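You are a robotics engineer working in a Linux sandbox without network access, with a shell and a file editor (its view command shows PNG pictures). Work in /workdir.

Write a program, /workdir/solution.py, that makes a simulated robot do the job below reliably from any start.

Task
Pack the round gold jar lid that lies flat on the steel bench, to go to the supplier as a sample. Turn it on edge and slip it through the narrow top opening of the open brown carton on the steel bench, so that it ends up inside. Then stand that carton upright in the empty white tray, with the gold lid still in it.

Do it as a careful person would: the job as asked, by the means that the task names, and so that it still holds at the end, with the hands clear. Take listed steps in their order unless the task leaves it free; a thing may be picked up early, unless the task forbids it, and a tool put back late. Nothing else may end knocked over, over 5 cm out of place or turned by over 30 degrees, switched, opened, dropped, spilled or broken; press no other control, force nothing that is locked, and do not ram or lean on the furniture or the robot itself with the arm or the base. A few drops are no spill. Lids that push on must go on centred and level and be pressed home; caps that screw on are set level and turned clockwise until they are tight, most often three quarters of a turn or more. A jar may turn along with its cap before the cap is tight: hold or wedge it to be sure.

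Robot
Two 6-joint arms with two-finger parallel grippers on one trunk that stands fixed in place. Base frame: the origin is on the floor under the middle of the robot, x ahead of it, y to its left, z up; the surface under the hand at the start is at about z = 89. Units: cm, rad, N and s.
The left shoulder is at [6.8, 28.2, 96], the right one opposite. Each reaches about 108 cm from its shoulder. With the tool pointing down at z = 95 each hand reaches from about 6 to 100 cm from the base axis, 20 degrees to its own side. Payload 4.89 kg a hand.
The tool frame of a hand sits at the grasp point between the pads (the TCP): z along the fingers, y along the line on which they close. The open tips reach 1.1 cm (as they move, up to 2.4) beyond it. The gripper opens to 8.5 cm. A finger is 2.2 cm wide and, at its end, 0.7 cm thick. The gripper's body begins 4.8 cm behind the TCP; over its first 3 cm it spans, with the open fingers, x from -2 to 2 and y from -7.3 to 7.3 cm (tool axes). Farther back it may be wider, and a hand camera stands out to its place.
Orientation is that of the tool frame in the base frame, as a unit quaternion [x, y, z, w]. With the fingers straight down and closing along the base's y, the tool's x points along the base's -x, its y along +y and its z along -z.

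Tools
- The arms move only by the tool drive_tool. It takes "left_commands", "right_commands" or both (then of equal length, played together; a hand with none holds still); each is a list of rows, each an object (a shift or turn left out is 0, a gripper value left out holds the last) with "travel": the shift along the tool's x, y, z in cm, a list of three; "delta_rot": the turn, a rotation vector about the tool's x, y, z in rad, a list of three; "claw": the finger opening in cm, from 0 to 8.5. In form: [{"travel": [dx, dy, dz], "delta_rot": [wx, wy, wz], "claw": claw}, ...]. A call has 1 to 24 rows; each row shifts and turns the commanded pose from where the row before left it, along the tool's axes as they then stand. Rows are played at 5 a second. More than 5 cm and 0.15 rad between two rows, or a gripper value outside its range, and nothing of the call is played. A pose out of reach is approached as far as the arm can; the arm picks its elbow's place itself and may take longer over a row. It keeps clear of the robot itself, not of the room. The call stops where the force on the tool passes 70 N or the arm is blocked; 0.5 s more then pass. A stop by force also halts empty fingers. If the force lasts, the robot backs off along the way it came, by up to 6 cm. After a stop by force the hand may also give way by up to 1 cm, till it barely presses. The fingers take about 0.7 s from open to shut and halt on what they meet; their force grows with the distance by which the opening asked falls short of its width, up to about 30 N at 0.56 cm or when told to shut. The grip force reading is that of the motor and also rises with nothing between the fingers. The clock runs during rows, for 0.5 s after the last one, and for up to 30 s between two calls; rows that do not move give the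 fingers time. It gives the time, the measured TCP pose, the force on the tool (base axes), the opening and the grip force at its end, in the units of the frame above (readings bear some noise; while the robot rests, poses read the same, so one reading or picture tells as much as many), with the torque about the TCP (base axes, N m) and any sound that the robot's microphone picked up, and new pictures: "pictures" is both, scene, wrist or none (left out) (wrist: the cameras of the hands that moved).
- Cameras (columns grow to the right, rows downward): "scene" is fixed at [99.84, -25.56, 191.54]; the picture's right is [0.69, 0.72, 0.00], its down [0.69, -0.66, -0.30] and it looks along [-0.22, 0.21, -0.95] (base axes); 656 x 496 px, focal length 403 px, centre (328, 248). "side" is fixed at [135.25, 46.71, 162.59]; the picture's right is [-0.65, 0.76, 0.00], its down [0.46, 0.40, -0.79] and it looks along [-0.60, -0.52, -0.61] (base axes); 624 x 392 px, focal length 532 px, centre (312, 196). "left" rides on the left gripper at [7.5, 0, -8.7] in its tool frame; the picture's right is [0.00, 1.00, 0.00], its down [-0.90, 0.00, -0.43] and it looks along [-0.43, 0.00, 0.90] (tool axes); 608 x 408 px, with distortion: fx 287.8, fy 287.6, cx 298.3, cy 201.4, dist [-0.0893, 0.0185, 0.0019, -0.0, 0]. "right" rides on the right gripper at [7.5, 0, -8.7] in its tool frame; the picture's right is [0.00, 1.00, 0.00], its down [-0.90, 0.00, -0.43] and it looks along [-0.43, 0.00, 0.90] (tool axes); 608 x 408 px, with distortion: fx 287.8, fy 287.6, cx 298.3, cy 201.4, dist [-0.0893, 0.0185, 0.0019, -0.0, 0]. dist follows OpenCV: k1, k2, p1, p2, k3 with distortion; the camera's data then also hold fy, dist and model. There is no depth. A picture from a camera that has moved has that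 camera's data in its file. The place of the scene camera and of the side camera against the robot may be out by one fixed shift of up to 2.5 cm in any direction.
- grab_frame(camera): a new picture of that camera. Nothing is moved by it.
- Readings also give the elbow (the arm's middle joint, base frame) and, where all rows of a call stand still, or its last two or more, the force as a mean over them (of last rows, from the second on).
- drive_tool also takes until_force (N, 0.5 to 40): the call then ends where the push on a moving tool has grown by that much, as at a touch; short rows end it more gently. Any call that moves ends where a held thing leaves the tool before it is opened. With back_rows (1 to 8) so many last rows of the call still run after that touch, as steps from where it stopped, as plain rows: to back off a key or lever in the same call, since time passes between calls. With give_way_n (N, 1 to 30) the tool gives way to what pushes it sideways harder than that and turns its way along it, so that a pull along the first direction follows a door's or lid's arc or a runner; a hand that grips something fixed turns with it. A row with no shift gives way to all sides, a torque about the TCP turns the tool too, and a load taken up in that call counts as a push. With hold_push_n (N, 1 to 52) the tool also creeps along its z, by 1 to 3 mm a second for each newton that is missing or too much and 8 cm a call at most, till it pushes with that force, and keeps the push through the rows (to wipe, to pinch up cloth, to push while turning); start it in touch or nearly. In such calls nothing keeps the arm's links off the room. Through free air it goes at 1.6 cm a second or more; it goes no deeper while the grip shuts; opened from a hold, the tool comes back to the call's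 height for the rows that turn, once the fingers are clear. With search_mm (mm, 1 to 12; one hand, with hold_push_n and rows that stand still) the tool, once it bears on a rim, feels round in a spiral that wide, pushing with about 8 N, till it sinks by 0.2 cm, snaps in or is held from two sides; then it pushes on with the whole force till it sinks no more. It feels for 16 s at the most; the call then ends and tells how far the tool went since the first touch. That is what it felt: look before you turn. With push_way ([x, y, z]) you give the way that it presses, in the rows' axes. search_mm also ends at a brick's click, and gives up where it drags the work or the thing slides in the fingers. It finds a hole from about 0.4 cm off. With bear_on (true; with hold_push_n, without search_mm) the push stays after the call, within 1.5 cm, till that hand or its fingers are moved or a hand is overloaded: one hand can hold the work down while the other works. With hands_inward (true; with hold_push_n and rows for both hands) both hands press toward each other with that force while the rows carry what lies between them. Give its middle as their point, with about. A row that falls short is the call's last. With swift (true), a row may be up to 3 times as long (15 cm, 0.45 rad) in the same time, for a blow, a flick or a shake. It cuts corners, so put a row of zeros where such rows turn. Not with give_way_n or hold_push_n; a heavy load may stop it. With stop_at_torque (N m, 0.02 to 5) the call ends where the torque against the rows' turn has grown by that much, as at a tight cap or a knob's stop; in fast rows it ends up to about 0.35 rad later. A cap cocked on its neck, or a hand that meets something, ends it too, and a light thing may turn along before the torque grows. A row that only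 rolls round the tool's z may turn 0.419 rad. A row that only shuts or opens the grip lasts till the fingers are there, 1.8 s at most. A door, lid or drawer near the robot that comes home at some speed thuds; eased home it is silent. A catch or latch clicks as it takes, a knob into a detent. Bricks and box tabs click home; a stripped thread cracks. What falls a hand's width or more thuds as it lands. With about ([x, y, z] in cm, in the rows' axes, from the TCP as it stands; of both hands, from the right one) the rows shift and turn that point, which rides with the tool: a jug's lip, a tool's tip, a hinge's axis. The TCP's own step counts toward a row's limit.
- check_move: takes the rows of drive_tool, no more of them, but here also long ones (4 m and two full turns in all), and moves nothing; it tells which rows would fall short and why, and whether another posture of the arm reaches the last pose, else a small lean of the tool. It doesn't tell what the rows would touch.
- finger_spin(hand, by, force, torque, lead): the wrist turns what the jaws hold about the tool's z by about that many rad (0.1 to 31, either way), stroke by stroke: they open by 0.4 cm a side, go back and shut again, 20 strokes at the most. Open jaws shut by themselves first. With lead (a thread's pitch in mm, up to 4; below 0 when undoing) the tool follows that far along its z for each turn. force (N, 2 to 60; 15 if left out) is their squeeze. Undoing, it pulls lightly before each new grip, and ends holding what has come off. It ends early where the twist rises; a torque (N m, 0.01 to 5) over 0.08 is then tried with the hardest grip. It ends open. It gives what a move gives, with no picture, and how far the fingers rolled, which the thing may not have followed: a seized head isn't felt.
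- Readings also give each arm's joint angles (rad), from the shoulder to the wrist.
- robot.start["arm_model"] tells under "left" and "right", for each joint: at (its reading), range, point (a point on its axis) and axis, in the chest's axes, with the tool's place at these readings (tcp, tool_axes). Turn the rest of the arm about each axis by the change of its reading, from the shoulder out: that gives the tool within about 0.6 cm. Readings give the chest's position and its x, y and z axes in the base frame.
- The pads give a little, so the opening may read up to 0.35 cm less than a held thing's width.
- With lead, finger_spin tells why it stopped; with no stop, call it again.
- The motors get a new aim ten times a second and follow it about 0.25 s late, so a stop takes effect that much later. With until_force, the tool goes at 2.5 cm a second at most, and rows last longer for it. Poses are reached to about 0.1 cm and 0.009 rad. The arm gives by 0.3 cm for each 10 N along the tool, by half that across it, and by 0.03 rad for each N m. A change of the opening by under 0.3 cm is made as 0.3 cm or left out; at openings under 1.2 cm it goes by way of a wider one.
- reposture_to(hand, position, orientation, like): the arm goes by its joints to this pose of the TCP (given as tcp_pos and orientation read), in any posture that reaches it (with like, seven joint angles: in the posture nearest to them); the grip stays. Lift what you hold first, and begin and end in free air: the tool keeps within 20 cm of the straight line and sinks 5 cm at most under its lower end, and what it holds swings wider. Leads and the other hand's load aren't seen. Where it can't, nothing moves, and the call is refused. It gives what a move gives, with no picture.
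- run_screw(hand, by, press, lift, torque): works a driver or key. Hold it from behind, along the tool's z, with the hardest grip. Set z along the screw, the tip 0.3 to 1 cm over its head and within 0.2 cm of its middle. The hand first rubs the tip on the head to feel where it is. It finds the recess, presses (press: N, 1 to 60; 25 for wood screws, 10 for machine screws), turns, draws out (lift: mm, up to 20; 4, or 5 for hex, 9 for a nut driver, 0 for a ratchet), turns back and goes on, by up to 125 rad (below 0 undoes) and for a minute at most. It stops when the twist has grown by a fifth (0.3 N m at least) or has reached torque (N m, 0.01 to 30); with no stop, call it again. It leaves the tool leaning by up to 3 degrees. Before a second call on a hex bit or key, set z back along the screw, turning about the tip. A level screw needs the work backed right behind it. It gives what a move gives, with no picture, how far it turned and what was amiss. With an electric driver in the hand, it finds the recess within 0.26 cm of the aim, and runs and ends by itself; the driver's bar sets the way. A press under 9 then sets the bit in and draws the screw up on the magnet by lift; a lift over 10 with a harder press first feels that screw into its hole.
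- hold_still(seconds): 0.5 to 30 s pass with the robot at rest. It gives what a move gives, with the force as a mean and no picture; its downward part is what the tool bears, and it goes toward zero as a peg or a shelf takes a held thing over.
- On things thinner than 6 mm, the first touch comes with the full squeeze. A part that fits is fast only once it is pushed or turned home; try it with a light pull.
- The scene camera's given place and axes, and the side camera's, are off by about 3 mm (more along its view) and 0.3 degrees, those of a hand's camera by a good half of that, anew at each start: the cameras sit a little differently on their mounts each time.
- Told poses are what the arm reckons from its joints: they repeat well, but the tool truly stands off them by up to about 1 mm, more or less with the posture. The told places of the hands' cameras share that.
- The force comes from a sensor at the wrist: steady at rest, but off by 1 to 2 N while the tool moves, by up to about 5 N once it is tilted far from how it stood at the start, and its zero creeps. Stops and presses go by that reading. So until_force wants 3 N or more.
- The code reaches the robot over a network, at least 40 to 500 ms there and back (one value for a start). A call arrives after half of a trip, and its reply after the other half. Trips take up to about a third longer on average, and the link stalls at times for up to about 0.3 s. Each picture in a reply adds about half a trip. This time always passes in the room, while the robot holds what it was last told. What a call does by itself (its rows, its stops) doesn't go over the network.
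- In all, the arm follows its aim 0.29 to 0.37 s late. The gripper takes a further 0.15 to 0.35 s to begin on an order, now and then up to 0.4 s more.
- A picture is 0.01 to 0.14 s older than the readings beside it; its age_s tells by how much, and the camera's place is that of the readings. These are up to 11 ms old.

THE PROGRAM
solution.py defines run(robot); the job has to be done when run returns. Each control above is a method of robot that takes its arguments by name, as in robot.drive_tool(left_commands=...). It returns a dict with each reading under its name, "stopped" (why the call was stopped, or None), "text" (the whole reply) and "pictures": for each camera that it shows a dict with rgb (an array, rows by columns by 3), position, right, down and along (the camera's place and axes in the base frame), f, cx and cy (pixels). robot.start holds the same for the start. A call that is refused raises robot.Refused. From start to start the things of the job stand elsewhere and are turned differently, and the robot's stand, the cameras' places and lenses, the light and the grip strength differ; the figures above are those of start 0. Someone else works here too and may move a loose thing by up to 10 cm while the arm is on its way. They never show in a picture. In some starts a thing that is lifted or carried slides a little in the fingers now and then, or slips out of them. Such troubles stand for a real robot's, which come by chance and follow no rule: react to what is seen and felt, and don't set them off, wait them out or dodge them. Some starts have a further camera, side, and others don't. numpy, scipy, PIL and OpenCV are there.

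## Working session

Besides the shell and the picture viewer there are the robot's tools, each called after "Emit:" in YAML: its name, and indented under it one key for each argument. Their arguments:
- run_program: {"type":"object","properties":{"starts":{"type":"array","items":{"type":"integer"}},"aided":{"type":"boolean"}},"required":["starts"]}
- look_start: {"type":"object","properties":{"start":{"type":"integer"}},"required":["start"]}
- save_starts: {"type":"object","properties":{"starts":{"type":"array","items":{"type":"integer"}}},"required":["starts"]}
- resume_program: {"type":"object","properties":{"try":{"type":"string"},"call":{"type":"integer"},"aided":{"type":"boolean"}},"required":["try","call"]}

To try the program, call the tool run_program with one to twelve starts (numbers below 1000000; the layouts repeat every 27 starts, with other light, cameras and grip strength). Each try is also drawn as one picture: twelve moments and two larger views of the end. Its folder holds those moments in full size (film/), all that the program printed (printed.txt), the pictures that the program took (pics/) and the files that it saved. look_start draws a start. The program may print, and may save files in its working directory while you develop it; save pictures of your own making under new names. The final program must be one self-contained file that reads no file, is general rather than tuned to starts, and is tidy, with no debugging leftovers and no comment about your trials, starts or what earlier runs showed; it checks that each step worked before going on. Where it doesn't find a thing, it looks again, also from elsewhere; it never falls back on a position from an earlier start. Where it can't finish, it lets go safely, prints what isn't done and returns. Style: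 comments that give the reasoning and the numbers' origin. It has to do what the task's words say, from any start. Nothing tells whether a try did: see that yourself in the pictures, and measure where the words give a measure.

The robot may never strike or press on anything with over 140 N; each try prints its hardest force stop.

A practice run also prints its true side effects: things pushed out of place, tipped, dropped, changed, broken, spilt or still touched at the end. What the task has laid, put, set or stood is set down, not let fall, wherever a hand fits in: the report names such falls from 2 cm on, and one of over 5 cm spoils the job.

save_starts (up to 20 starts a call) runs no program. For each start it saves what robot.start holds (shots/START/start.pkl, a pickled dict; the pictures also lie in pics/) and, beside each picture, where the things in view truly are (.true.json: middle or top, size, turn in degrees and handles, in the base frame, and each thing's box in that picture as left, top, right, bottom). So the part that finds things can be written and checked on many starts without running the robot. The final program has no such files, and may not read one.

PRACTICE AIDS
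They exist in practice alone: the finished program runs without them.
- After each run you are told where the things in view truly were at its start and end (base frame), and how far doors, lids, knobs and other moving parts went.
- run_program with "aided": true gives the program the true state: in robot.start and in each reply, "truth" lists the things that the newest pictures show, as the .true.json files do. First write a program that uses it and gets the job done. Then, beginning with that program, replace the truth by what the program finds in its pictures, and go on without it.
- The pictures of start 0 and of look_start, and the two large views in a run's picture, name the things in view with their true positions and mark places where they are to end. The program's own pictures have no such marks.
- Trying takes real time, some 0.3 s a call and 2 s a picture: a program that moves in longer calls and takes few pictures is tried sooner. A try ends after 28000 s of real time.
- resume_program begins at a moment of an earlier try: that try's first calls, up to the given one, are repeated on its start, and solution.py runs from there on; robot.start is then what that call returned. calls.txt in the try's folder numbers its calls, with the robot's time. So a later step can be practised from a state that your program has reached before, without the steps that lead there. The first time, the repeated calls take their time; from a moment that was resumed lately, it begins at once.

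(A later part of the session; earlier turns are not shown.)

View /workdir/v/a.png

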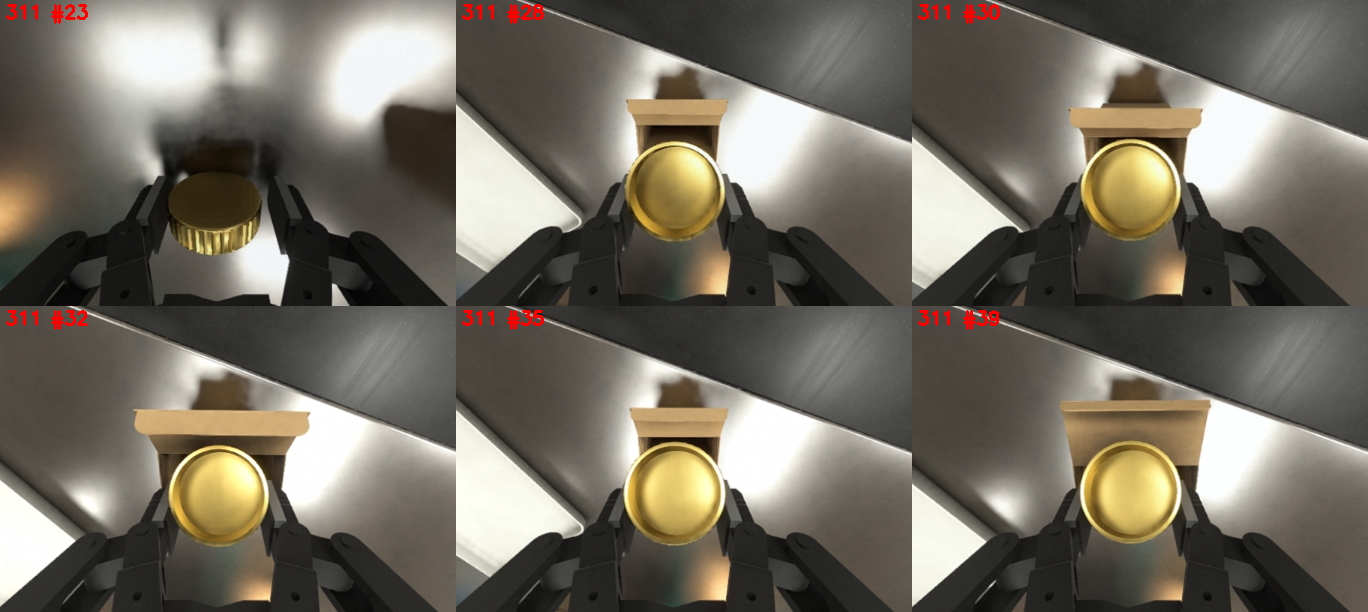

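```bash
cd /workdir && cat build.sh && wc -l src/*.py && cat src/a_head.py && cat src/d_job.py
```

```text
#!/bin/bash
cd /workdir; cat src/a_head.py src/b_see.py src/c_move.py src/d_job.py > final.py
if [ "$1" = dev ]; then cat final.py src/z_dev.py > solution.py; elif [ "$1" = final ]; then cp final.py solution.py; fi
   59 src/a_head.py
  416 src/b_see.py
  232 src/c_move.py
  521 src/d_job.py
   23 src/y_shake.py
   42 src/z_dev.py
 1293 total
"""Slip the gold lid into the open carton, then stand the carton in the white tray.

The lid is taken by its rim with the hand lying low, so that one swing of the
wrist puts it on edge.  The carton is then carried by its two narrow walls.
Things are found by laying their known outlines over the edges in the pictures,
and are looked at again just before each touch, as they may have been moved.

Lengths are in cm and angles in rad, in the base frame unless said otherwise.
"""
import itertools
from functools import partial
from types import SimpleNamespace

import cv2
import numpy as np
from scipy.spatial import Delaunay, cKDTree
from scipy.spatial.transform import Rotation

UP = np.array([0.0, 0.0, 1.0])

# Measures of the things of the job.
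BENCH = 89.0
LID_RADIUS, LID_HEIGHT = 2.35, 1.5
CARTON_HALF = (3.62, 1.83)          # half length and half width of the card as it shows
CARTON_HEIGHT = 10.0
FLAP_TIP = (4.57, 2.7)              # out from the mouth's middle and up: 3.7 long, at 45 degrees
TAB_TIP = (3.77, 3.4)               # the tuck tab, 1.1 long, is folded back towards the mouth
TRAY_HALF = (16.3, 11.3)            # to the middle of the rim
TRAY_RIM, TRAY_FLOOR = 2.2, 0.4     # heights over the bench
# The part of the bench where a hand can work; the fixed clutter begins behind it.
WORK_X, WORK_Y = (42.0, 102.0), (-56.0, 56.0)


class Setback(Exception):
    """A step did not work out; the job goes on from a new look at the bench."""


def length(v):
    return np.linalg.norm(v, axis=-1)


def unit(v):
    return v / length(v)[..., None]


def heading(angle):
    """The level unit vector at this angle from the base's x."""
    return np.stack([np.cos(angle), np.sin(angle), np.zeros_like(angle)], -1)


def wrapped(angle):
    return (angle + np.pi) % (2 * np.pi) - np.pi


def grid(*axes):
    """All combinations of the values given for each coordinate, one in a row."""
    return np.stack(np.meshgrid(*axes, indexing="ij"), -1).reshape(-1, len(axes))


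# ---------------------------------------------------------------- the job

CAMERA = np.array([7.5, 0, -8.7])       # in the tool's frame
# The flat lid is taken with the fingers 30 degrees below level: any lower, and the hand's plug
# would touch the bench. The pads' lower corners are then 0.15 over the bench, just past the
# lid's middle, which lies at AT_TIPS in the tool's frame.
LOW_PITCH = np.radians(60)
AT_TIPS = np.array([-0.68, 0, 1.66])
PAD_END, PAD_HALF = 2.13, 1.1           # a pad's end beyond the TCP when shut on the lid; half its width
LID_OPENING = 7.0
SAG = 1.5                               # how far a load may slide down in the fingers and still pass
CARRY = TRAY_RIM + SAG + 0.7            # the carried carton's bottom over the bench
GRIP_DEPTH = 2.4                        # the TCP under the carton's rim


def lid_load(rest=None, middle=AT_TIPS):
    """`rest` is the pose at which the load can be let go if the work has to be broken off."""
    return SimpleNamespace(name="lid", width=2 * LID_RADIUS, balls=[(*middle, LID_RADIUS)], rest=rest)


def carton_load(grip):
    """Two balls on the carton's middle line cover what reaches out beyond the fingers."""
    balls = [(*(-depth * UP @ tool_axes(grip)), 4.5) for depth in (0, 3)]
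    return SimpleNamespace(name="carton", width=2 * CARTON_HALF[0] + 0.05, balls=balls, rest=grip)


def low_pose(lid, yaw):
    """The pose that grips the flat lying lid."""
    return pose_for(lid + UP * LID_HEIGHT / 2, AT_TIPS, yaw, LOW_PITCH)


def swing_poses(lid, foot, yaw, turn):
    """From the low pose to the lid standing on edge at `foot`. The hand turns while it is upright."""
    over, upright = (LID_RADIUS + SAG) * UP, LOW_PITCH - np.pi / 2
    return np.array([pose_for(place, AT_TIPS, *angles) for place, *angles in (
        (lid + over, yaw, LOW_PITCH), (foot + over, yaw, LOW_PITCH), (foot + over, yaw, 0.26),
        (foot + over, yaw + turn, 0.26), (foot + over, yaw + turn, upright),
        (foot + LID_RADIUS * UP, yaw + turn, upright))])


def tip_pose(place, height, yaw, pitch):
    """The pose with the lowest point of the pads at this height over the place."""
    return pose_for(place + height * UP, (-PAD_HALF * np.sign(pitch), 0, PAD_END), yaw, pitch)


def drop_pose(carton, side, pitch):
    """The pose with the lid in the mouth, and the camera on the flap's side (1) or the other (-1).

    The fingertips stay 0.2 over the rim: inside they would have no room to open.
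    """
    return tip_pose(carton.mouth, 0.2, carton.pose[3] + side * np.pi / 2, pitch)


def grip_pose(carton, side, lean):
    """The pose with the pads on the carton's narrow walls, and the camera on that side.

    The hand may lean away from the flap, which adds reach where the flap is on the far side.
    """
    return np.array([*(carton.mouth - GRIP_DEPTH * UP), carton.pose[3] + side * np.pi / 2, side * lean])


def first(results):
    return next((r for r in results if r is not None), None)


class Job:
    """A plan names a hand and the pose where it starts, and is rated by its ease and its cost."""

    def __init__(self, robot):
        self.robot = robot
        self.hands = [Hand(robot, "left"), Hand(robot, "right")]
        self.cameras = [name for name in ("scene", "right", "left", "side") if name in robot.start["pictures"]]
        self.lid = self.carton = self.tray = self.tray_in_scene = self.cutter = None
        self.ground = np.zeros((0, 3))      # places where things were seen, so that there is bench
        self.lid_let_in = self.packed = False
        self.setbacks, self.dice = 0, np.random.default_rng(0)

    # Getting about

    def things(self, hand, carton, tray=True):
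        """What this hand has to keep clear of, as a tree of points."""
        clouds = [other.parked_surface() for other in self.hands if other is not hand]
        clouds += [thing.skin() for thing in (self.cutter, carton) if thing]
        if tray and self.tray:
            clouds.append(self.tray.rim())
        return cKDTree(np.vstack(clouds))

    def ranked(self, plans):
        """The plans that have room, best first. Each setback gives the lesser ones more of a chance."""
        chance = 0.3 * min(self.setbacks, 4)
        return sorted((plan for plan in plans if plan.ease >= TIGHT),
                      key=lambda plan: plan.cost - plan.ease + chance * self.dice.random())

    def park(self, hand):
        if length(hand.pose[:3] - hand.park[:3]) > 2:
            way = hand.route(hand.park, self.things(hand, self.carton), hand.opening)
            if way is None:
                raise Setback(f"the {hand.name} hand has no free way back")
            hand.follow(way)

    def first_open(self, plans, opening):
        """The first plan that has a free way to its start, which is noted in it; or None."""
        for plan in plans[:12]:
            plan.way = plan.hand.route(plan.start, self.things(plan.hand, self.carton), opening or plan.hand.opening)
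            if plan.way is not None:
                return plan
        return None

    def begin(self, plans, opening, purpose):
        """Go to the start of the first open plan, with the other hand parked."""
        plan = self.first_open(plans, opening)
        if plan is None:
            raise Setback("no hand has room to " + purpose)
        for other in self.hands:
            if other is not plan.hand:
                self.park(other)
        plan.hand.follow(plan.way, *((2.5, 0.12) if plan.hand.load else ()), opening=opening)
        return plan

    def close_in(self, plans, see, nearer, opening, purpose):
        """Approach a thing with a look at the plan's start and another at the `nearer` pose.

        `see` tells how far the thing is from where it was expected. If that is more than the
        cameras account for, it has been moved, and the plans are made anew.
        """
        for _ in range(5):
            plan = self.begin(plans(), opening, purpose)
            off = see(plan.hand)
            if off == np.inf:
                break
            if off < 1:
                plan.hand.follow([nearer(plan)], 2.5)
                if see(plan.hand) < 0.8:
                    return plan
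                plan.hand.follow([plan.start], 2.5)
        raise Setback(f"things are not where they should be to {purpose}")

    def clear_hands(self):
        """After a setback: put back what a hand still holds, and get the hands off the bench."""
        standing = self.carton and not any(hand.holds() and hand.load.name == "carton" for hand in self.hands)
        if standing:
            self.trace_carton()
        for hand in self.hands:
            if hand.holds():
                hand.follow([raised(hand.pose, 7 if standing else 2)], 1.5)
                way = hand.route(raised(hand.load.rest, CARRY), self.things(hand, standing and self.carton),
                                 hand.opening)
                if way is None:
                    raise Setback(f"the {hand.load.name} has no free way back")
                hand.follow(way, 2.5, 0.12)
                hand.set_down(hand.load.rest, 8.5)
            if hand.pose[2] < BENCH + CARTON_HEIGHT + 5:
                hand.let_go(8.5)
                hand.follow([raised(hand.pose, 7)], 2)
            hand.load = None

    # Looking

    def view(self, camera):
        return View(self.robot.grab_frame(camera=camera)["pictures"][camera])

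    def look_down(self, eye, purpose):
        """Bring a hand's camera to this place, looking about straight down."""
        plans = []
        for hand in self.hands:
            poses = np.array([pose_for(eye, CAMERA, yaw, pitch)
                              for yaw, pitch in grid(np.radians(range(0, 360, 15)), (0.15, 0.44))])
            plans += [SimpleNamespace(hand=hand, start=pose, ease=ease, cost=hand.effort(hand.pose, pose))
                      for pose, ease in zip(poses, hand.ease(poses, self.things(hand, self.carton)))]
        return self.begin(self.ranked(plans), 8.5, purpose).hand

    def search(self, find):
        """Carry a camera over the bench until `find` makes something out. From 40 up it covers 55."""
        for eye in grid((58, 72), (30, 0, -30), [BENCH + 40]):
            try:
                found = find(self.view(self.look_down(eye, "search the bench").name))
            except Setback:
                continue
            if found is not None:
                return found
        return None

    def survey(self):
        """With both hands out of the way, find roughly where everything is."""
        for hand in self.hands:
            self.park(hand)
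        views = [self.view(camera) for camera in self.cameras]
        self.cutter = self.cutter or find_cutter(views) or self.search(lambda view: find_cutter([view]))
        self.tray_in_scene = find_tray(views[0])
        tray = self.tray_in_scene or first(map(find_tray, views[1:])) or self.search(find_tray)
        if tray is None:
            raise Setback("the tray is not to be seen")
        # A hand's camera knows its own place better than a fixed one does.
        self.tray = first(find_tray(view, tray, 4) for view in views[1:3]) or tray
        carton = (first(find_carton(view, self.tray) for view in views)
                  or self.search(lambda view: find_carton(view, self.tray)))
        if carton is None:
            raise Setback("no upright carton is to be seen")
        self.carton, self.lid = carton, find_lid(views)
        places = (self.tray.rim(), carton.mouth, self.lid, self.cutter and self.cutter.pose[:3])
        self.ground = np.vstack([self.ground, *(place for place in places if place is not None)])

    def see_lid(self, hand):
        """Take the lid's place from this hand's camera, and tell by how much it had been off."""
        lid = find_lid([self.view(hand.name)], self.lid)
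        if lid is None:
            return np.inf
        lid[2] = floor_at(lid, self.tray)
        off, self.lid = length((lid - self.lid)[:2]), lid
        return off

    def see_carton(self, hand, view=None):
        """Take the carton's pose from this hand's camera, and tell by how much it had been off."""
        view = view or self.view(hand.name)
        view.disregard(hand.balls())
        carton = find_carton(view, self.tray, self.carton)
        if carton is None:
            return MOVED if self.trace_carton() else np.inf
        off, self.carton = length(carton.skin() - self.carton.skin()).max(), carton
        return off

    def trace_carton(self):
        """Whether the first camera that shows the carton shows it at a new place; that is then taken."""
        for view in map(self.view, self.cameras):
            carton = find_carton(view, self.tray, self.carton)
            if carton:
                moved = length(carton.mouth - self.carton.mouth) > view.doubt + 1
                self.carton = carton if moved else self.carton
                return moved
        return False

    def lid_shows_in_carton(self):
        """Look straight down into the carton. The lid in it shows 1.3 to 4 cm2 of gold."""
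        for _ in range(3):
            hand = self.look_down(self.carton.mouth + 19 * UP, "look into the carton")
            view = self.view(hand.name)
            if self.see_carton(hand, view) < 3.5:
                return self.carton.gold_inside(view) > 0.15
        raise Setback("the carton is not where it was seen")

    def in_tray(self):
        """An upright carton's middle is at least 1.9 inside the rim or as far outside."""
        return self.tray.depth_inside(self.carton.mouth) > 0

    def check_tray(self):
        """Hold the tray against the scene camera's own earlier picture, so that its offset drops out."""
        view, before = self.view("scene"), self.tray_in_scene
        tray = before and find_tray(view, before, least_fit=0.35)     # the arm may hide half of it
        if tray and np.abs(before.depth_inside(tray.rim())).max() > 1.5:
            raise Setback("the tray has been moved")

    # The lid

    def drop_plans(self, hand, carton, pitches=(0, 0.44, -0.44)):
        """Ways to put the lid in. A lean adds reach; from the flap's side the camera sees most."""
        plans, things = [], self.things(hand, None)
        for side, pitch in itertools.product((1, -1), pitches):
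            pose = drop_pose(carton, side, pitch)
            start = raised(pose, 7)
            plans.append(SimpleNamespace(hand=hand, start=start, side=side, pitch=pitch,
                                         ease=hand.ease(sampled([start, pose]), things, 5).min(),
                                         cost=abs(pitch) + 0.2 * (side < 0) + hand.effort(hand.pose, pose)))
        return self.ranked(plans)

    def lid_plans(self, lid, carton):
        """Ways to take the lid and stand it on edge, where it lies or a little towards the hand."""
        plans, front = [], min(lid[0], self.ground[:, 0].min())
        for hand in self.hands:
            things = self.things(hand, carton)
            for drop, yaw in itertools.product(self.drop_plans(hand, carton)[:1], np.radians(range(0, 360, 8))):
                grip = low_pose(lid, yaw)
                start = raised(grip, 8) - (*(3 * heading(yaw)), 0, 0)
                at_grip = hand.ease(sampled([start, raised(grip, 2), grip]), things, LID_OPENING).min()
                if at_grip < TIGHT:
                    continue
                for back, turn in itertools.product((0, 5, 10), (0, 0.7, -0.7, 1.4, -1.4)):
                    foot = lid - back * heading(yaw)
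                    if foot[0] < front:
                        continue
                    foot[2] = floor_at(foot, self.tray)
                    again = tip_pose(foot, 0.4, yaw + turn, drop.pitch)
                    way = sampled([*swing_poses(lid, foot, yaw, turn), again, raised(again, 14)], 3, 0.2)
                    ease = min(at_grip, hand.ease(way, things, 5.6, lid_load()).min())
                    cost = (0.5 * hand.effort(hand.pose, start) + hand.effort(again, drop.start) + drop.cost
                            - drop.ease + 0.06 * back + 0.4 * abs(turn))
                    plans.append(SimpleNamespace(hand=hand, start=start, yaw=yaw, foot=foot, turn=turn,
                                                 pitch=drop.pitch, ease=ease, cost=cost))
                    if ease >= at_grip:
                        break
        return self.ranked(plans)

    def take_flat_lid(self):
        plan = self.close_in(lambda: self.lid_plans(self.lid, self.carton), self.see_lid,
                             lambda plan: raised(low_pose(self.lid, plan.yaw), 2), LID_OPENING, "take the lid")
        self.check_tray()
        if self.trace_carton():
            raise Setback("the carton has been moved")
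        hand, grip = plan.hand, low_pose(self.lid, plan.yaw)
        # The open tips touch the bench 0.32 under the pose at which the shut ones just clear it.
        if not hand.follow([raised(grip, 0.4)], 0.5, touch=5):
            hand.follow([raised(grip, -1)], 0.2, touch=5)
        if abs(hand.pose[2] + 0.32 - grip[2]) > 0.55:
            raise Setback("the fingers did not meet the bench beside the lid")
        grip[2] = hand.pose[2] + 0.32
        hand.follow([grip])
        hand.take(lid_load(grip), 3.8)
        return plan

    def turn_lid_on_edge(self, plan):
        """Stand the lid up and take it anew, deep between the pads: their tips alone would lose it."""
        hand, yaw = plan.hand, plan.yaw + plan.turn
        *swing, standing = swing_poses(self.lid, plan.foot, plan.yaw, plan.turn)
        self.lid = None
        hand.follow(swing, 1.5)
        hand.set_down(standing, 5.7)
        hand.follow([tip_pose(plan.foot, 0.4, yaw, plan.pitch)], 0.6, 0.1)
        foot = find_lid_on_edge(self.view(hand.name), plan.foot, yaw)
        if foot is None:
            raise Setback("the lid does not stand on edge")
        grip = tip_pose(foot, 0.4, yaw, plan.pitch)
        hand.follow([grip])
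        # Let go at a tilt of over 25 degrees, the lid lies down again.
        middle = (foot + LID_RADIUS * UP - grip[:3]) @ tool_axes(grip)
        rest = pose_for(foot + LID_RADIUS * UP, middle, yaw, plan.pitch + (0.55 if plan.pitch <= 0 else -0.55))
        hand.take(lid_load(rest, middle), 3.8)
        hand.follow([raised(grip, 6)], 2)

    def put_lid_in(self, hand, pitch):
        """Let go only when the lid has entered without a touch and the carton is still round it."""
        def nearer(plan):
            return raised(drop_pose(self.carton, plan.side, pitch), 3)

        for _ in range(3):
            hand.check_hold()
            plan = self.close_in(lambda: self.drop_plans(hand, self.carton, [pitch]), self.see_carton, nearer,
                                 None, "put the lid in")
            pose = drop_pose(self.carton, plan.side, pitch)
            if not hand.follow([pose], 0.5, touch=4) and self.see_carton(hand) < 1:
                hand.check_hold()
                hand.let_go(5.3)
                self.lid_let_in = True
            hand.follow([raised(pose, 8)], 2)
            if hand.load is None:
                return
        raise Setback("the lid does not go into the mouth")

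    # The carton

    def carry_plans(self, carton, spots, costs, turns):
        """Ways to take this carton and stand it at one of the spots, turned by one of the turns."""
        plans = []
        which, turn = grid(range(len(spots)), np.append(turns, np.subtract(turns, 2 * np.pi))).T
        which = which.astype(int)
        for hand, side, lean in itertools.product(self.hands, (-1, 1), (0, 0.26, 0.52)):
            things, grip = self.things(hand, None, False), grip_pose(carton, side, lean)
            start = drawn_back(grip, 7.5)
            at_grip = hand.ease(np.array([start, grip, raised(grip, CARRY)]), things).min()
            if at_grip < TIGHT:
                continue
            goals = np.tile(grip, (len(turn), 1))
            goals[:, :3] = spots[which] + (CARTON_HEIGHT - GRIP_DEPTH) * UP
            goals[:, 3] += turn
            ease = np.min([hand.ease(p, things) for p in (goals, raised(goals, CARRY), drawn_back(goals, 8))], 0)
            ease = np.minimum(ease, at_grip)
            cost = costs[which] + 0.2 * np.abs(turn) + lean + 0.2 * (side > 0) + hand.effort(hand.pose, grip)
            for i in np.argsort(cost - ease)[:8]:
                way = hand.ease(raised(sampled([grip, goals[i]]), CARRY), things, 7.3, carton_load(grip))
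                plans.append(SimpleNamespace(hand=hand, start=start, side=side, lean=lean, goal=goals[i],
                                             ease=min(ease[i], way.min()), cost=cost[i]))
        return self.ranked(plans)

    def tray_plans(self, carton):
        # The carton's corners lie 4.2 from its middle; 6.7 leaves 2.5 for the doubt about the tray.
        a, b = np.subtract(TRAY_HALF, 6.7)
        spots = grid(np.linspace(-a, a, 7), np.linspace(-b, b, 5), [0]) @ self.tray.axes.T + self.tray.middle
        spots[:, 2] = BENCH + TRAY_FLOOR
        costs = 0.35 * (TRAY_HALF[1] - self.tray.depth_inside(spots)) + 0.02 * length(spots - carton.mouth)
        return self.carry_plans(carton, spots, costs, np.radians(range(0, 360, 20)))

    def move_carton(self, plans):
        """`plans` gives the ways to carry the carton from where it was last seen."""
        plan = self.close_in(lambda: plans(self.carton), self.see_carton,
                             lambda plan: drawn_back(grip_pose(self.carton, plan.side, plan.lean), 4.7),
                             8.5, "carry the carton")
        hand, goal, grip = plan.hand, plan.goal, grip_pose(self.carton, plan.side, plan.lean)
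        if hand.follow([drawn_back(grip, 4.5), grip], 0.5, touch=4):
            raise Setback("the fingers met the carton's rim")
        # 0.4 short of its width the jaws hold the light carton well below their full force.
        hand.take(carton_load(grip), 6.9)
        hand.follow([raised(grip, CARRY)], 1.5)
        hand.follow([raised(grip, CARRY), raised(goal, CARRY)], 2.2, 0.1)
        self.check_tray()
        hand.set_down(goal, 8.5)
        self.carton = Carton([*(goal[:3] + GRIP_DEPTH * UP), goal[3] - plan.side * np.pi / 2, 0])
        hand.follow([drawn_back(hand.pose, 8)], 2)

    # Making room

    def free_spots(self, near):
        """Spots of bare bench between the places where things were seen, the nearest first."""
        spots = grid(range(-30, 31, 6), range(-30, 31, 6), [0]) + (*near[:2], BENCH)
        spots = spots[(Delaunay(self.ground[:, :2]).find_simplex(spots[:, :2]) >= 0)
                      & (self.tray.depth_inside(spots) < -7.5)]
        return spots[np.argsort(length(spots - near))]

    def lift_plans(self, spot):
        """Ways to take the flat lid from above and lay it down at the spot."""
        plans = []
        for hand in self.hands:
            things = self.things(hand, self.carton)
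            for yaw, pitch in grid(np.radians(range(0, 360, 15)), (0, 0.35, -0.35)):
                grip, goal = (tip_pose(place, 0.3, yaw, pitch) for place in (self.lid, spot))
                poses = np.array([raised(pose, by) for pose in (grip, goal) for by in (0, 3, 6, 9)])
                plans.append(SimpleNamespace(hand=hand, start=poses[3], goal=goal, yaw=yaw, pitch=pitch,
                                             ease=hand.ease(poses, things, 6).min(),
                                             cost=abs(pitch) + hand.effort(hand.pose, grip)))
        return self.ranked(plans)

    def shift_lid(self, spot):
        plan = self.close_in(lambda: self.lift_plans(spot), self.see_lid,
                             lambda plan: tip_pose(self.lid, 3, plan.yaw, plan.pitch), 6, "shift the lid")
        hand, grip = plan.hand, tip_pose(self.lid, 0.3, plan.yaw, plan.pitch)
        if hand.follow([grip], 0.5, touch=5):
            raise Setback("the fingers met something beside the lid")
        hand.take(lid_load(grip, (self.lid + UP * LID_HEIGHT / 2 - grip[:3]) @ tool_axes(grip)), 3.8)
        hand.follow([raised(grip, CARRY)], 1.5)
        self.begin([SimpleNamespace(hand=hand, start=raised(plan.goal, CARRY))], None, "carry the lid")
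        hand.set_down(plan.goal, 6)
        self.lid = spot
        hand.follow([raised(plan.goal, 9)], 2)

    def shift_plans(self, there, carton):
        """Ways to stand this carton as the other one stands."""
        return self.carry_plans(carton, there.mouth[None] - CARTON_HEIGHT * UP, np.zeros(1),
                                [(there.pose[3] - carton.pose[3]) % (2 * np.pi)])

    def lid_shifts(self):
        """For each free spot: the plans to get the lid there, those that go on from there, and the deed."""
        for spot in self.free_spots(self.lid):
            yield self.lift_plans(spot), partial(self.lid_plans, spot, self.carton), partial(self.shift_lid, spot)

    def carton_shifts(self, ways_on):
        """The same for the carton, at each eighth of a turn."""
        for spot, turn in itertools.product(self.free_spots(self.carton.mouth), (0, 1, -1, 2, -2, 3, -3, 4)):
            if self.lid is None or length(spot - self.lid) > 10:
                there = Carton([*(spot + CARTON_HEIGHT * UP), self.carton.pose[3] + turn * np.pi / 4, 0])
                plans = partial(self.shift_plans, there)
                yield plans(self.carton), partial(ways_on, there), partial(self.move_carton, plans)

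    def make_room(self, shifts, purpose):
        """Do the first shift that has 2 to spare in itself and in the step after it, else the roomiest."""
        best_ease, best = 0, None
        for plans, ways_on, deed in shifts:
            if plans and plans[0].ease > best_ease:
                ease = min(plans[0].ease, max((plan.ease for plan in ways_on()), default=0))
                if ease > best_ease and self.first_open(plans[:3], 8.5):
                    best_ease, best = ease, deed
            if best_ease > 2:
                break
        if best is None:
            raise Setback("no room can be made to " + purpose)
        best()

    # The whole

    def check_packed(self):
        """Whether the lid is in the carton. If it is not, it is known afterwards where it lies."""
        self.packed = self.lid_shows_in_carton()
        if not self.packed and self.lid is None:
            self.survey()
            if self.lid is None:
                self.lid = self.search(lambda view: find_lid([view]))
            if self.lid is None and not self.lid_let_in:
                raise Setback("the lid is not to be seen")
            # Let go in the mouth and nowhere else to be found, it lies in the carton's shadow.
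            self.packed = self.lid is None
        return self.packed

    def work(self):
        """Do step after step, each chosen by a look into the carton, until none is left."""
        for _ in range(6):
            if not self.check_packed():
                if self.first_open(self.lid_plans(self.lid, self.carton), LID_OPENING):
                    plan = self.take_flat_lid()
                    self.turn_lid_on_edge(plan)
                    self.put_lid_in(plan.hand, plan.pitch)
                else:
                    carton_shifts = self.carton_shifts(partial(self.lid_plans, self.lid))
                    self.make_room(itertools.chain(self.lid_shifts(), carton_shifts), "take the lid")
            elif self.in_tray():
                return
            elif self.first_open(self.tray_plans(self.carton), 8.5):
                self.move_carton(self.tray_plans)
            else:
                self.make_room(self.carton_shifts(self.tray_plans), "reach the tray")
        raise Setback("the steps do not lead to the end")


def run(robot):
    job = Job(robot)
    while job.setbacks < 14:
        try:
            job.clear_hands()
            job.survey()
            job.work()
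            job.survey()
            if not job.in_tray():
                raise Setback("the carton is not in the tray")
            print("Done: the lid is in the carton, which stands in the tray.")
            return
        except (Setback, robot.Refused) as trouble:
            job.setbacks += 1
            print("Setback:", trouble)
    try:
        job.clear_hands()
        for hand in job.hands:
            job.park(hand)
    except (Setback, robot.Refused) as trouble:
        print("The hands could not be cleared:", trouble)
    print("Not done:", "" if job.packed else "the lid is not in the carton, and",
          "the carton does not stand in the tray.")
```

```bash
cd /workdir && cat src/b_see.py
```

```text
# ---------------------------------------------------------------- seeing

# A thing counts as found from these mean edge strengths along its outline. One in plain view
# gives 0.5 to 0.7, and the steel's reflections give 0.1 to 0.2.
LID_FIT, CARTON_FIT, TRAY_FIT = 0.38, 0.3, 0.5
CUTTER_FIT = 0.4    # the share of its frame that has to show teal; fingers may hide a third
MOVED = 13.0        # how far from its last place a thing is sought: 10, and the cameras' doubt


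class View:
    """One picture, freed of lens distortion and colour cast, with its edges and colours."""

    TURNS = 12      # edge directions, 15 degrees apart

    def __init__(self, picture):
        rgb = np.ascontiguousarray(picture["rgb"])
        lens = np.array([[picture["f"], 0, picture["cx"]],
                         [0, picture.get("fy", picture["f"]), picture["cy"]], [0, 0, 1]])
        if "dist" in picture:
            rgb = cv2.undistort(rgb, lens, np.array(picture["dist"], float))
        self.position = np.array(picture["position"], float)
        # Only the hand cameras have a distortion; the fixed ones may stand 2.5 cm off their given place.
        self.doubt = 0.3 if "dist" in picture else 2.5
        self.matrix = lens @ np.array([picture["right"], picture["down"], picture["along"]])
        self.focal = picture["f"]
        self.size = rgb.shape[1::-1]
        rgb = self.balanced(cv2.GaussianBlur(rgb.astype(np.float32), (0, 0), 0.7))
        red, green, blue = np.moveaxis(rgb, -1, 0)
        hue, saturation, self.bright = np.moveaxis(cv2.cvtColor(rgb / 255, cv2.COLOR_RGB2HSV), -1, 0)
        # Kraft card keeps a hue of 28 to 35 degrees and a saturation over 0.4 in any light.
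        self.brown = ((hue > 22) & (hue < 42) & (saturation > 0.33)).astype(np.float32)
        self.teal = (hue > 140) & (hue < 185) & (saturation > 0.25) & (self.bright > 0.15)
        self.pale = ((saturation < 0.2) & (self.bright > 0.4)).astype(np.float32)
        # Gold lacks blue, while its red and green are alike; the factor 1.4 makes card score 0.
        self.gold = (green - blue - 1.4 * np.abs(red - green)) / (green + 25)
        self.edges = self.edge_maps(rgb)

    @staticmethod
    def balanced(rgb):
        """The steel and the tray are grey, which tells the cast. Burnt-out pixels have none."""
        some = rgb[::3, ::3].reshape(-1, 3)
        high, low = some.max(1), some.min(1)
        grey = some[(high > 70) & (high < 240) & (low > 0.55 * high)]
        if len(grey) < 100:
            return rgb
        cast = np.median(grey / grey.mean(1, keepdims=True), 0)
        share = np.clip((255 - rgb.max(2, keepdims=True)) / 30, 0, 1)
        return rgb / (1 + share * (cast - 1))

    def edge_maps(self, rgb):
        """For each direction, from 0 to 1: how much more the colour changes across it than along.

        The change is taken from the structure tensor, so a thin line counts as a step does.
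        6 grey levels a pixel give one half: well over the grain and the blurred reflections.
        """
        dx = cv2.Sobel(rgb, cv2.CV_32F, 1, 0, scale=1 / 8)
        dy = cv2.Sobel(rgb, cv2.CV_32F, 0, 1, scale=1 / 8)
        xx, xy, yy = (cv2.GaussianBlur((a * b).mean(2), (0, 0), 0.8)
                      for a, b in ((dx, dx), (dx, dy), (dy, dy)))
        angles = np.arange(self.TURNS, dtype=np.float32)[:, None, None] * np.pi / self.TURNS
        sin, cos = np.sin(angles), np.cos(angles)
        across = np.sqrt(np.maximum(sin * sin * xx - 2 * sin * cos * xy + cos * cos * yy, 0))
        excess = np.maximum(across - 1.5 * np.roll(across, self.TURNS // 2, 0), 0)
        return excess / (excess + 6)

    def disregard(self, balls):
        """What these balls hide is to count half way between being there and not being there."""
        hidden = np.zeros(self.brown.shape, np.uint8)
        depths = (balls[:, :3] - self.position) @ self.matrix[2]
        for ball, depth in zip(balls[depths > 4], depths[depths > 4]):
            middle = np.rint(self.pixel(ball[:3])).astype(int).tolist()
            cv2.circle(hidden, middle, round(ball[3] * self.focal / depth), 1, -1)
        self.brown[hidden > 0] = 0.5
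        self.edges[:, hidden > 0] = 0.3

    def pixel(self, points):
        seen = (points - self.position) @ self.matrix.T
        return seen[..., :2] / np.maximum(seen[..., 2:], 1e-3)

    def on_level(self, pixel, z):
        """The point at height z that this pixel shows."""
        ray = np.linalg.solve(self.matrix, [*pixel, 1.0])
        return self.position + ray * (z - self.position[2]) / min(ray[2], -1e-3)

    def read(self, image, points, layer=None):
        """The image's values at these points of the room; 0 outside the picture."""
        u, v = np.moveaxis(np.rint(self.pixel(points)).astype(int), -1, 0)
        inside = (u >= 0) & (u < self.size[0]) & (v >= 0) & (v < self.size[1])
        where = (v * inside, u * inside)
        return image[where if layer is None else (layer, *where)] * inside

    def shows(self, points):
        return self.read(self.bright >= 0, points)

    def on_edges(self, points, tangents, edges=None):
        """The edge strength at points of an outline, in the outline's direction there."""
        way = self.pixel(points + 0.1 * tangents) - self.pixel(points)
        layer = np.rint(np.arctan2(way[..., 1], way[..., 0]) * self.TURNS / np.pi).astype(int)
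        return self.read(self.edges if edges is None else edges, points, layer % self.TURNS)

    def widened(self, image, slack, place):
        """The image's high values spread by as much as `slack` cm cover at that place."""
        reach = int(np.ceil(slack * self.focal / length(place - self.position)))
        return cv2.dilate(image, cv2.getStructuringElement(cv2.MORPH_ELLIPSE, (2 * reach + 1,) * 2))

    def widened_edges(self, slack, place):
        """The edges for a rough search in steps of twice the slack."""
        return np.array([self.widened(layer, slack, place) for layer in self.edges])


def placed(points, poses, shift=True):
    """Model points at each of the poses (x, y, z, yaw, pitch about the model's x)."""
    axes = Rotation.from_euler("ZX", poses[:, 3:]).as_matrix()
    return points @ axes.transpose(0, 2, 1) + shift * poses[:, None, :3]


def outline(segments, spacing):
    """Evenly spaced points on the segments, and the segments' directions at them."""
    points, tangents = [], []
    for a, b in np.array(segments, float):
        count = max(1, round(np.linalg.norm(b - a) / spacing))
        points += [a + (b - a) * (i + 0.5) / count for i in range(count)]
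        tangents += [unit(b - a)] * count
    return np.array(points), np.array(tangents)


def climb(score, pose, steps, rounds=4):
    """Go to the best of the neighbouring poses until none is better, with ever halved steps."""
    offsets = grid(*[(0, -s, s) if s else (0,) for s in steps])
    for _ in range(rounds):
        for _ in range(6):
            scores = score(pose + offsets)
            pose = pose + offsets[scores.argmax()]
            if scores.argmax() == 0:
                break
        offsets = offsets / 2
    return pose, scores.max()


def best_of(rated):
    """The thing with the highest rating over 0, from pairs of rating and thing; else None."""
    return max([(0, None), *rated], key=lambda pair: pair[0])[1]


def in_work_area(place):
    return WORK_X[0] < place[0] < WORK_X[1] and WORK_Y[0] < place[1] < WORK_Y[1]


def circle(count):
    """Unit radii and tangents round a level circle."""
    angles = np.arange(count) * 2 * np.pi / count
    return heading(angles), heading(angles + np.pi / 2)


def gold_near(view, middle, radii):
    """How much more golden a disc is than its surroundings, at the most golden of three rings.

    In a lamp's reflection the lid's face burns out, and only its rounded edge stays golden.
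    """
    rings = [view.read(view.gold, middle + radii * LID_RADIUS * r) for r in (0.5, 0.85, 0.97, 1.5)]
    return max(ring.mean() for ring in rings[:3]) - max(np.median(rings[3]), 0)


def find_lid(views, near=None):
    """The middle of the flat lying lid's foot, or None: a golden circle of the lid's size."""
    top = BENCH + LID_HEIGHT - 0.1
    radii, tangents = circle(32)
    ring = radii * (LID_RADIUS - 0.05)
    if near is None:
        area = grid(np.arange(*WORK_X, 0.5), np.arange(*WORK_Y, 0.5), [top])
    else:
        area = grid(*[np.arange(c - MOVED, c + MOVED, 0.4) for c in near[:2]], [top])
    found = []
    for view in views:
        spots = area[view.shows(area)]
        if not len(spots):
            continue
        wide = view.widened_edges(0.2, spots[length(spots - view.position).argmin()])
        rough = view.on_edges(spots[:, None] + ring[::2], tangents[::2], wide).mean(1)
        for _ in range(6):
            spot = spots[rough.argmax()]
            rough[length(spots - spot) < LID_RADIUS] = 0
            spot, fit = climb(lambda s: view.on_edges(s[:, None] + ring, tangents).mean(1),
                              spot, (0.2, 0.2, 0), 3)
            gold = gold_near(view, spot, radii)
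            # The lid gives 0.15 to 0.25 of gold; round things that are not golden reach a fit of 0.6.
            rating = fit + 2 * min(gold, 0.2)
            if rating > 0.66 and gold > 0:
                found.append((rating - 0.04 * view.doubt, np.append(spot[:2], BENCH)))
    return best_of(found)


def find_lid_on_edge(view, foot, yaw):
    """Where along its axis the lid stands that was put on edge at this foot, or None.

    Its near edge shows all round, and of its far edge the top. It may have rolled against
    a finger; that is left out of the result, since the shutting jaws roll it back.
    """
    radii, tangents = circle(40)
    top = radii[:, 1] > 0.5
    points = np.vstack([radii * 2.3 + UP * 0.72, radii[top] * LID_RADIUS - UP * 0.72])
    tangents = np.vstack([tangents, tangents[top]])
    axes = np.array([heading(yaw), heading(yaw + np.pi / 2), UP])

    def score(shifts, edges=None):
        middles = foot + LID_RADIUS * UP + shifts @ axes
        poses = np.column_stack([middles, np.tile((yaw + np.pi / 2, np.pi / 2), (len(middles), 1))])
        return view.on_edges(placed(points, poses), placed(tangents, poses, False), edges).mean(1)

    # From so near, the 0.2 by which the camera may sit off its place has to be allowed for in height too.
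    shifts = grid(np.arange(-1.5, 1.55, 0.1), np.arange(-0.7, 0.75, 0.1), np.arange(-0.3, 0.35, 0.1))
    fits = score(shifts, view.widened_edges(0.05, foot))
    return foot + shifts[fits.argmax(), 0] * axes[0] if fits.max() > LID_FIT else None


class Carton:
    """A pose of the carton: its mouth's middle, its yaw and its pitch about the long side.

    In the carton's own axes x runs along the mouth, y towards the flap and z up.
    """

    A, B = CARTON_HALF
    # Each panel as a corner and two sides: four walls, mouth, flap and tab. The mouth counts
    # as hiding what lies behind it, since the inside is too dark to show its edges.
    PANELS = np.array([
        [(-A, -B, 0), (2 * A, 0, 0), (0, 0, -CARTON_HEIGHT)],
        [(-A, B, 0), (2 * A, 0, 0), (0, 0, -CARTON_HEIGHT)],
        [(-A, -B, 0), (0, 2 * B, 0), (0, 0, -CARTON_HEIGHT)],
        [(A, -B, 0), (0, 2 * B, 0), (0, 0, -CARTON_HEIGHT)],
        [(-A, -B, 0), (2 * A, 0, 0), (0, 2 * B, 0)],
        [(-A, B, 0), (2 * A, 0, 0), (0, FLAP_TIP[0] - B, FLAP_TIP[1])],
        [(0.2 - A, *FLAP_TIP), (2 * A - 0.4, 0, 0), (0, *np.subtract(TAB_TIP, FLAP_TIP))]])
    CORNER, SIDE_1, SIDE_2 = PANELS.transpose(1, 0, 2)
    EDGE, TANGENT = outline(
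        [(c + s, c + s + t) for c, a, b in PANELS[:2] for s, t in ((0, b), (a, b))]
        + [(c + s, c + s + a) for c, a, b in PANELS[:4] for s in (0, b)]
        + [(c + s, c + s + t) for c, a, b in PANELS[5:] for s, t in ((0, b), (a, b), (b, a))], 0.7)
    SKIN = np.array([c + i * a + j * b for c, a, b in PANELS
                     for i, j in grid(np.linspace(0, 1, 5), np.linspace(0, 1, 5))])
    FINE_SKIN = np.array([c + i * a + j * b for c, a, b in PANELS
                          for i, j in grid(np.linspace(0, 1, 9), np.linspace(0, 1, 13))])
    MOUTH = grid(np.linspace(-2.6, 2.6, 5), (-0.9, 0, 0.9), [0])
    FLAP = grid(np.linspace(-2.6, 2.6, 5), (0.3, 0.55, 0.8), [0]) @ [
        (1, 0, 0), SIDE_2[5], (0, 0, 0)] + (0, B, 0)

    def __init__(self, pose):
        self.pose = np.array(pose, float)
        self.mouth = self.pose[:3]
        self.axes = Rotation.from_euler("ZX", self.pose[3:]).as_matrix()
        self.back = heading(self.pose[3] + np.pi / 2)

    def skin(self):
        return self.FINE_SKIN @ self.axes.T + self.mouth

    def hides(self, points, eye):
        """Which of these points, in the carton's axes, lie behind a panel as seen from the eye."""
        ray = (eye - self.mouth) @ self.axes - points
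        normal = np.cross(self.SIDE_1, self.SIDE_2)
        offset = points[:, None] - self.CORNER
        share = -(offset * normal).sum(2) / (ray @ normal.T + 1e-9)
        hit = offset + share[..., None] * ray[:, None]
        a, b = ((hit * side).sum(2) / (side * side).sum(1) for side in (self.SIDE_1, self.SIDE_2))
        return ((share > 1e-3) & (share < 1) & (a > 0) & (a < 1) & (b > 0) & (b < 1)).any(1)

    def scorer(self, view, edges=None):
        """A function that rates poses near this one by the share of outline that lies on edges."""
        free = ~self.hides(self.EDGE, view.position)
        points, tangents = self.EDGE[free], self.TANGENT[free]
        return lambda poses: view.on_edges(placed(points, poses), placed(tangents, poses, False),
                                           edges).mean(1)

    def brown_share(self, view, poses):
        return view.read(view.brown, placed(self.SKIN[::2] * 0.9, poses)).mean(1)

    def colour(self, view, poses):
        """From 0 to 0.5: the carton's place is brown, and its mouth is darker than its flap."""
        mouth, flap = (view.read(view.bright, placed(p, poses)).mean(1) for p in (self.MOUTH, self.FLAP))
        darker = np.clip(2 * (flap - mouth) / (flap + mouth + 0.01), 0, 1)
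        return 0.35 * self.brown_share(view, poses) + 0.15 * darker

    def gold_inside(self, view):
        """The golden area, in cm2, that shows through the mouth."""
        points = grid(np.arange(-3.1, 3.1, 0.05), np.arange(-1.5, 1.5, 0.05), [0]) @ self.axes.T + self.mouth
        return (view.read(view.gold, points) > 0.08).sum() * 0.05 ** 2

    def refined(self, view, bonus=0.0):
        """The best fit near this pose, after its rating; the rating is 0 if it is no carton."""
        pose, fit = climb(self.scorer(view), self.pose, (0.2, 0.2, 0, 0.04, 0))
        likely = fit > CARTON_FIT and self.brown_share(view, pose[None])[0] > 0.5
        return likely * (fit + self.colour(view, pose[None])[0] + bonus), Carton(pose)


def brown_spots(view, near):
    """Where on the bench the largest brown patches are that may be the carton."""
    mask = cv2.morphologyEx(view.brown.astype(np.uint8), cv2.MORPH_OPEN, np.ones((3, 3)))
    _, _, stats, middles = cv2.connectedComponentsWithStats(mask)
    spots = []
    for stat, middle in zip(stats[1:], middles[1:]):
        spot = view.on_level(middle, BENCH + 8)
        area = stat[cv2.CC_STAT_AREA] * (np.linalg.norm(spot - view.position) / view.focal) ** 2
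        # Even from straight above the carton covers 45 cm2; a third of that will do.
        if area > 15 and in_work_area(spot) and (near is None or length((spot - near)[:2]) < MOVED + 5):
            spots.append((area, spot))
    return [spot for _, spot in sorted(spots, key=lambda s: -s[0])[:3]]


def find_carton(view, tray, last=None):
    """The upright carton, or None. Every yaw is tried round each brown patch near its last place."""
    # Where the hand hides the flap, the carton fits both ways round; then it stands as it stood.
    found = [last.refined(view, 0.1)] if last else []
    for spot in brown_spots(view, last.mouth if last else None):
        wide = view.widened_edges(0.3, spot)
        shifts = grid(np.arange(-5.4, 5.5, 0.6), np.arange(-5.4, 5.5, 0.6), [0], [0], [0])
        rough = []
        for yaw in np.radians(np.arange(0, 360, 10)):
            guess = Carton([*spot[:2], floor_at(spot, tray) + CARTON_HEIGHT, yaw, 0])
            poses = guess.pose + shifts
            colour = guess.colour(view, poses)
            poses, colour = poses[np.argsort(-colour)[:120]], -np.sort(-colour)[:120]
            scores = guess.scorer(view, wide)(poses) + colour
            rough.append((scores.max(), poses[scores.argmax()]))
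        found += [Carton(pose).refined(view) for _, pose in sorted(rough, key=lambda r: -r[0])[:5]]
    return best_of(found)


class Tray:
    """A pose of the tray: the middle of its rim, and its yaw."""

    A, B = TRAY_HALF
    # The straight parts of the rim; its corners are rounded with about 2 cm.
    EDGE, TANGENT = outline([[(2 - A, B, 0), (A - 2, B, 0)], [(2 - A, -B, 0), (A - 2, -B, 0)],
                             [(A, 2 - B, 0), (A, B - 2, 0)], [(-A, 2 - B, 0), (-A, B - 2, 0)]], 1.5)
    FLOOR = grid(np.linspace(-13, 13, 6), np.linspace(-8, 8, 4), [TRAY_FLOOR - TRAY_RIM])

    def __init__(self, pose):
        self.pose = np.array(pose, float)
        self.middle = self.pose[:3]
        self.axes = Rotation.from_euler("Z", self.pose[3]).as_matrix()

    def rim(self):
        return self.EDGE @ self.axes.T + self.middle

    def depth_inside(self, points):
        """How far inside the rim these points lie, seen from above; below 0 outside."""
        return (TRAY_HALF - np.abs((points - self.middle) @ self.axes)[..., :2]).min(-1)


def find_tray(view, last=None, within=MOVED, least_fit=TRAY_FIT):
    """The tray, or None: a pale rectangle of its size, of which an arm may hide a part."""
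    def score(poses, edges=None, every=1):
        return view.on_edges(placed(Tray.EDGE[::every], poses),
                             placed(Tray.TANGENT[::every], poses, False), edges).mean(1)

    def refined(pose, bonus=0.0):
        pose, fit = climb(score, pose, (0.4, 0.4, 0, 0.02, 0), 3)
        return (fit > least_fit) * (fit + bonus), Tray(pose)

    top = [BENCH + TRAY_RIM - 0.1]
    if last is None:
        spots = grid(np.arange(WORK_X[0] + 8, WORK_X[1] + 12, 1.2), np.arange(*WORK_Y, 1.2), top, [0], [0])
    else:
        spots = grid(*[np.arange(c - within, c + within, 1.0) for c in last.middle[:2]], top, [0], [0])
    wide = view.widened_edges(0.6, np.median(spots[:, :3], 0))
    rough = []
    for yaw in np.radians(np.arange(0, 180, 5)):
        poses = spots + (0, 0, 0, yaw, 0)
        poses = poses[view.read(view.pale, placed(Tray.FLOOR, poses)).mean(1) > 0.35]
        if len(poses):
            scores = score(poses, wide, 2)
            rough.append((scores.max(), poses[scores.argmax()]))
    found = [refined(pose) for _, pose in sorted(rough, key=lambda r: -r[0])[:4]]
    return best_of(found + ([refined(last.pose, 0.1)] if last else []))


def floor_at(place, tray):
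    """The height of what a thing stands on at this place."""
    return BENCH + (TRAY_FLOOR if tray and tray.depth_inside(place) > 0 else 0)


class Cutter:
    """The teal soap cutter, whose raised frame overhangs the bench near the lid.

    Its axes start on the bench under the middle of its hinge. Two arches of 2.3 cm tube, 34 apart,
    bulge towards the robot; they are joined by the hinge, the wires' bar and the handle.
    """

    ARCH = [(0, 4.1), (-7, 6.7), (-12.5, 9.3), (-15.5, 14), (-15.8, 19), (-13.5, 23), (-8, 25), (4.5, 22.2)]
    FRAME = outline([[(a[0], y, a[1]), (b[0], y, b[1])]
                     for a, b in [*zip(ARCH, ARCH[1:]), ((-1.5, 25), (0, 29.3))] for y in (-17, 17)]
                    + [[(x, -17, z), (x, 17, z)] for x, z in ((0, 2), (3.3, 22), (0, 29.3))], 1.2)[0]
    # Its bed and the soap loaves to its right, 9 high, begin at the hinge's line.
    BLOCK = grid(np.arange(-2, 16, 2.5), np.arange(-52, 21, 2.5), np.arange(0, 11, 2.5))
    SKIN = np.vstack([(FRAME[:, None] + 1.3 * np.vstack([np.eye(3), -np.eye(3)])).reshape(-1, 3), BLOCK])

    def __init__(self, pose):
        self.pose = np.array(pose, float)

    def skin(self):
        return placed(self.SKIN, self.pose[None])[0]


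def find_cutter(views):
    """The cutter, or None: the place at which the most of its frame shows teal."""
    spots = grid(np.arange(WORK_X[0], WORK_X[1] + 20, 1.5), np.arange(-75, 75, 1.5), [BENCH], [0], [0])
    found = []
    for view in views:
        if view.teal.any():
            place = view.on_level(np.argwhere(view.teal).mean(0)[::-1], BENCH + 15)
            wide = view.widened(view.teal.astype(np.uint8), 0.5, place)
            rough = view.read(wide, placed(Cutter.FRAME[::3], spots)).mean(1)
            # Blurred, the mask is highest on the tubes' middle lines.
            soft = cv2.GaussianBlur(view.teal.astype(np.float32), (0, 0), 3)
            pose, fit = climb(lambda poses: view.read(soft, placed(Cutter.FRAME, poses)).mean(1),
                              spots[rough.argmax()], (0.8, 0.8, 0, 0.02, 0), 3)
            found.append(((fit > CUTTER_FIT) * (fit - 0.08 * view.doubt), Cutter(pose)))
    return best_of(found)
```

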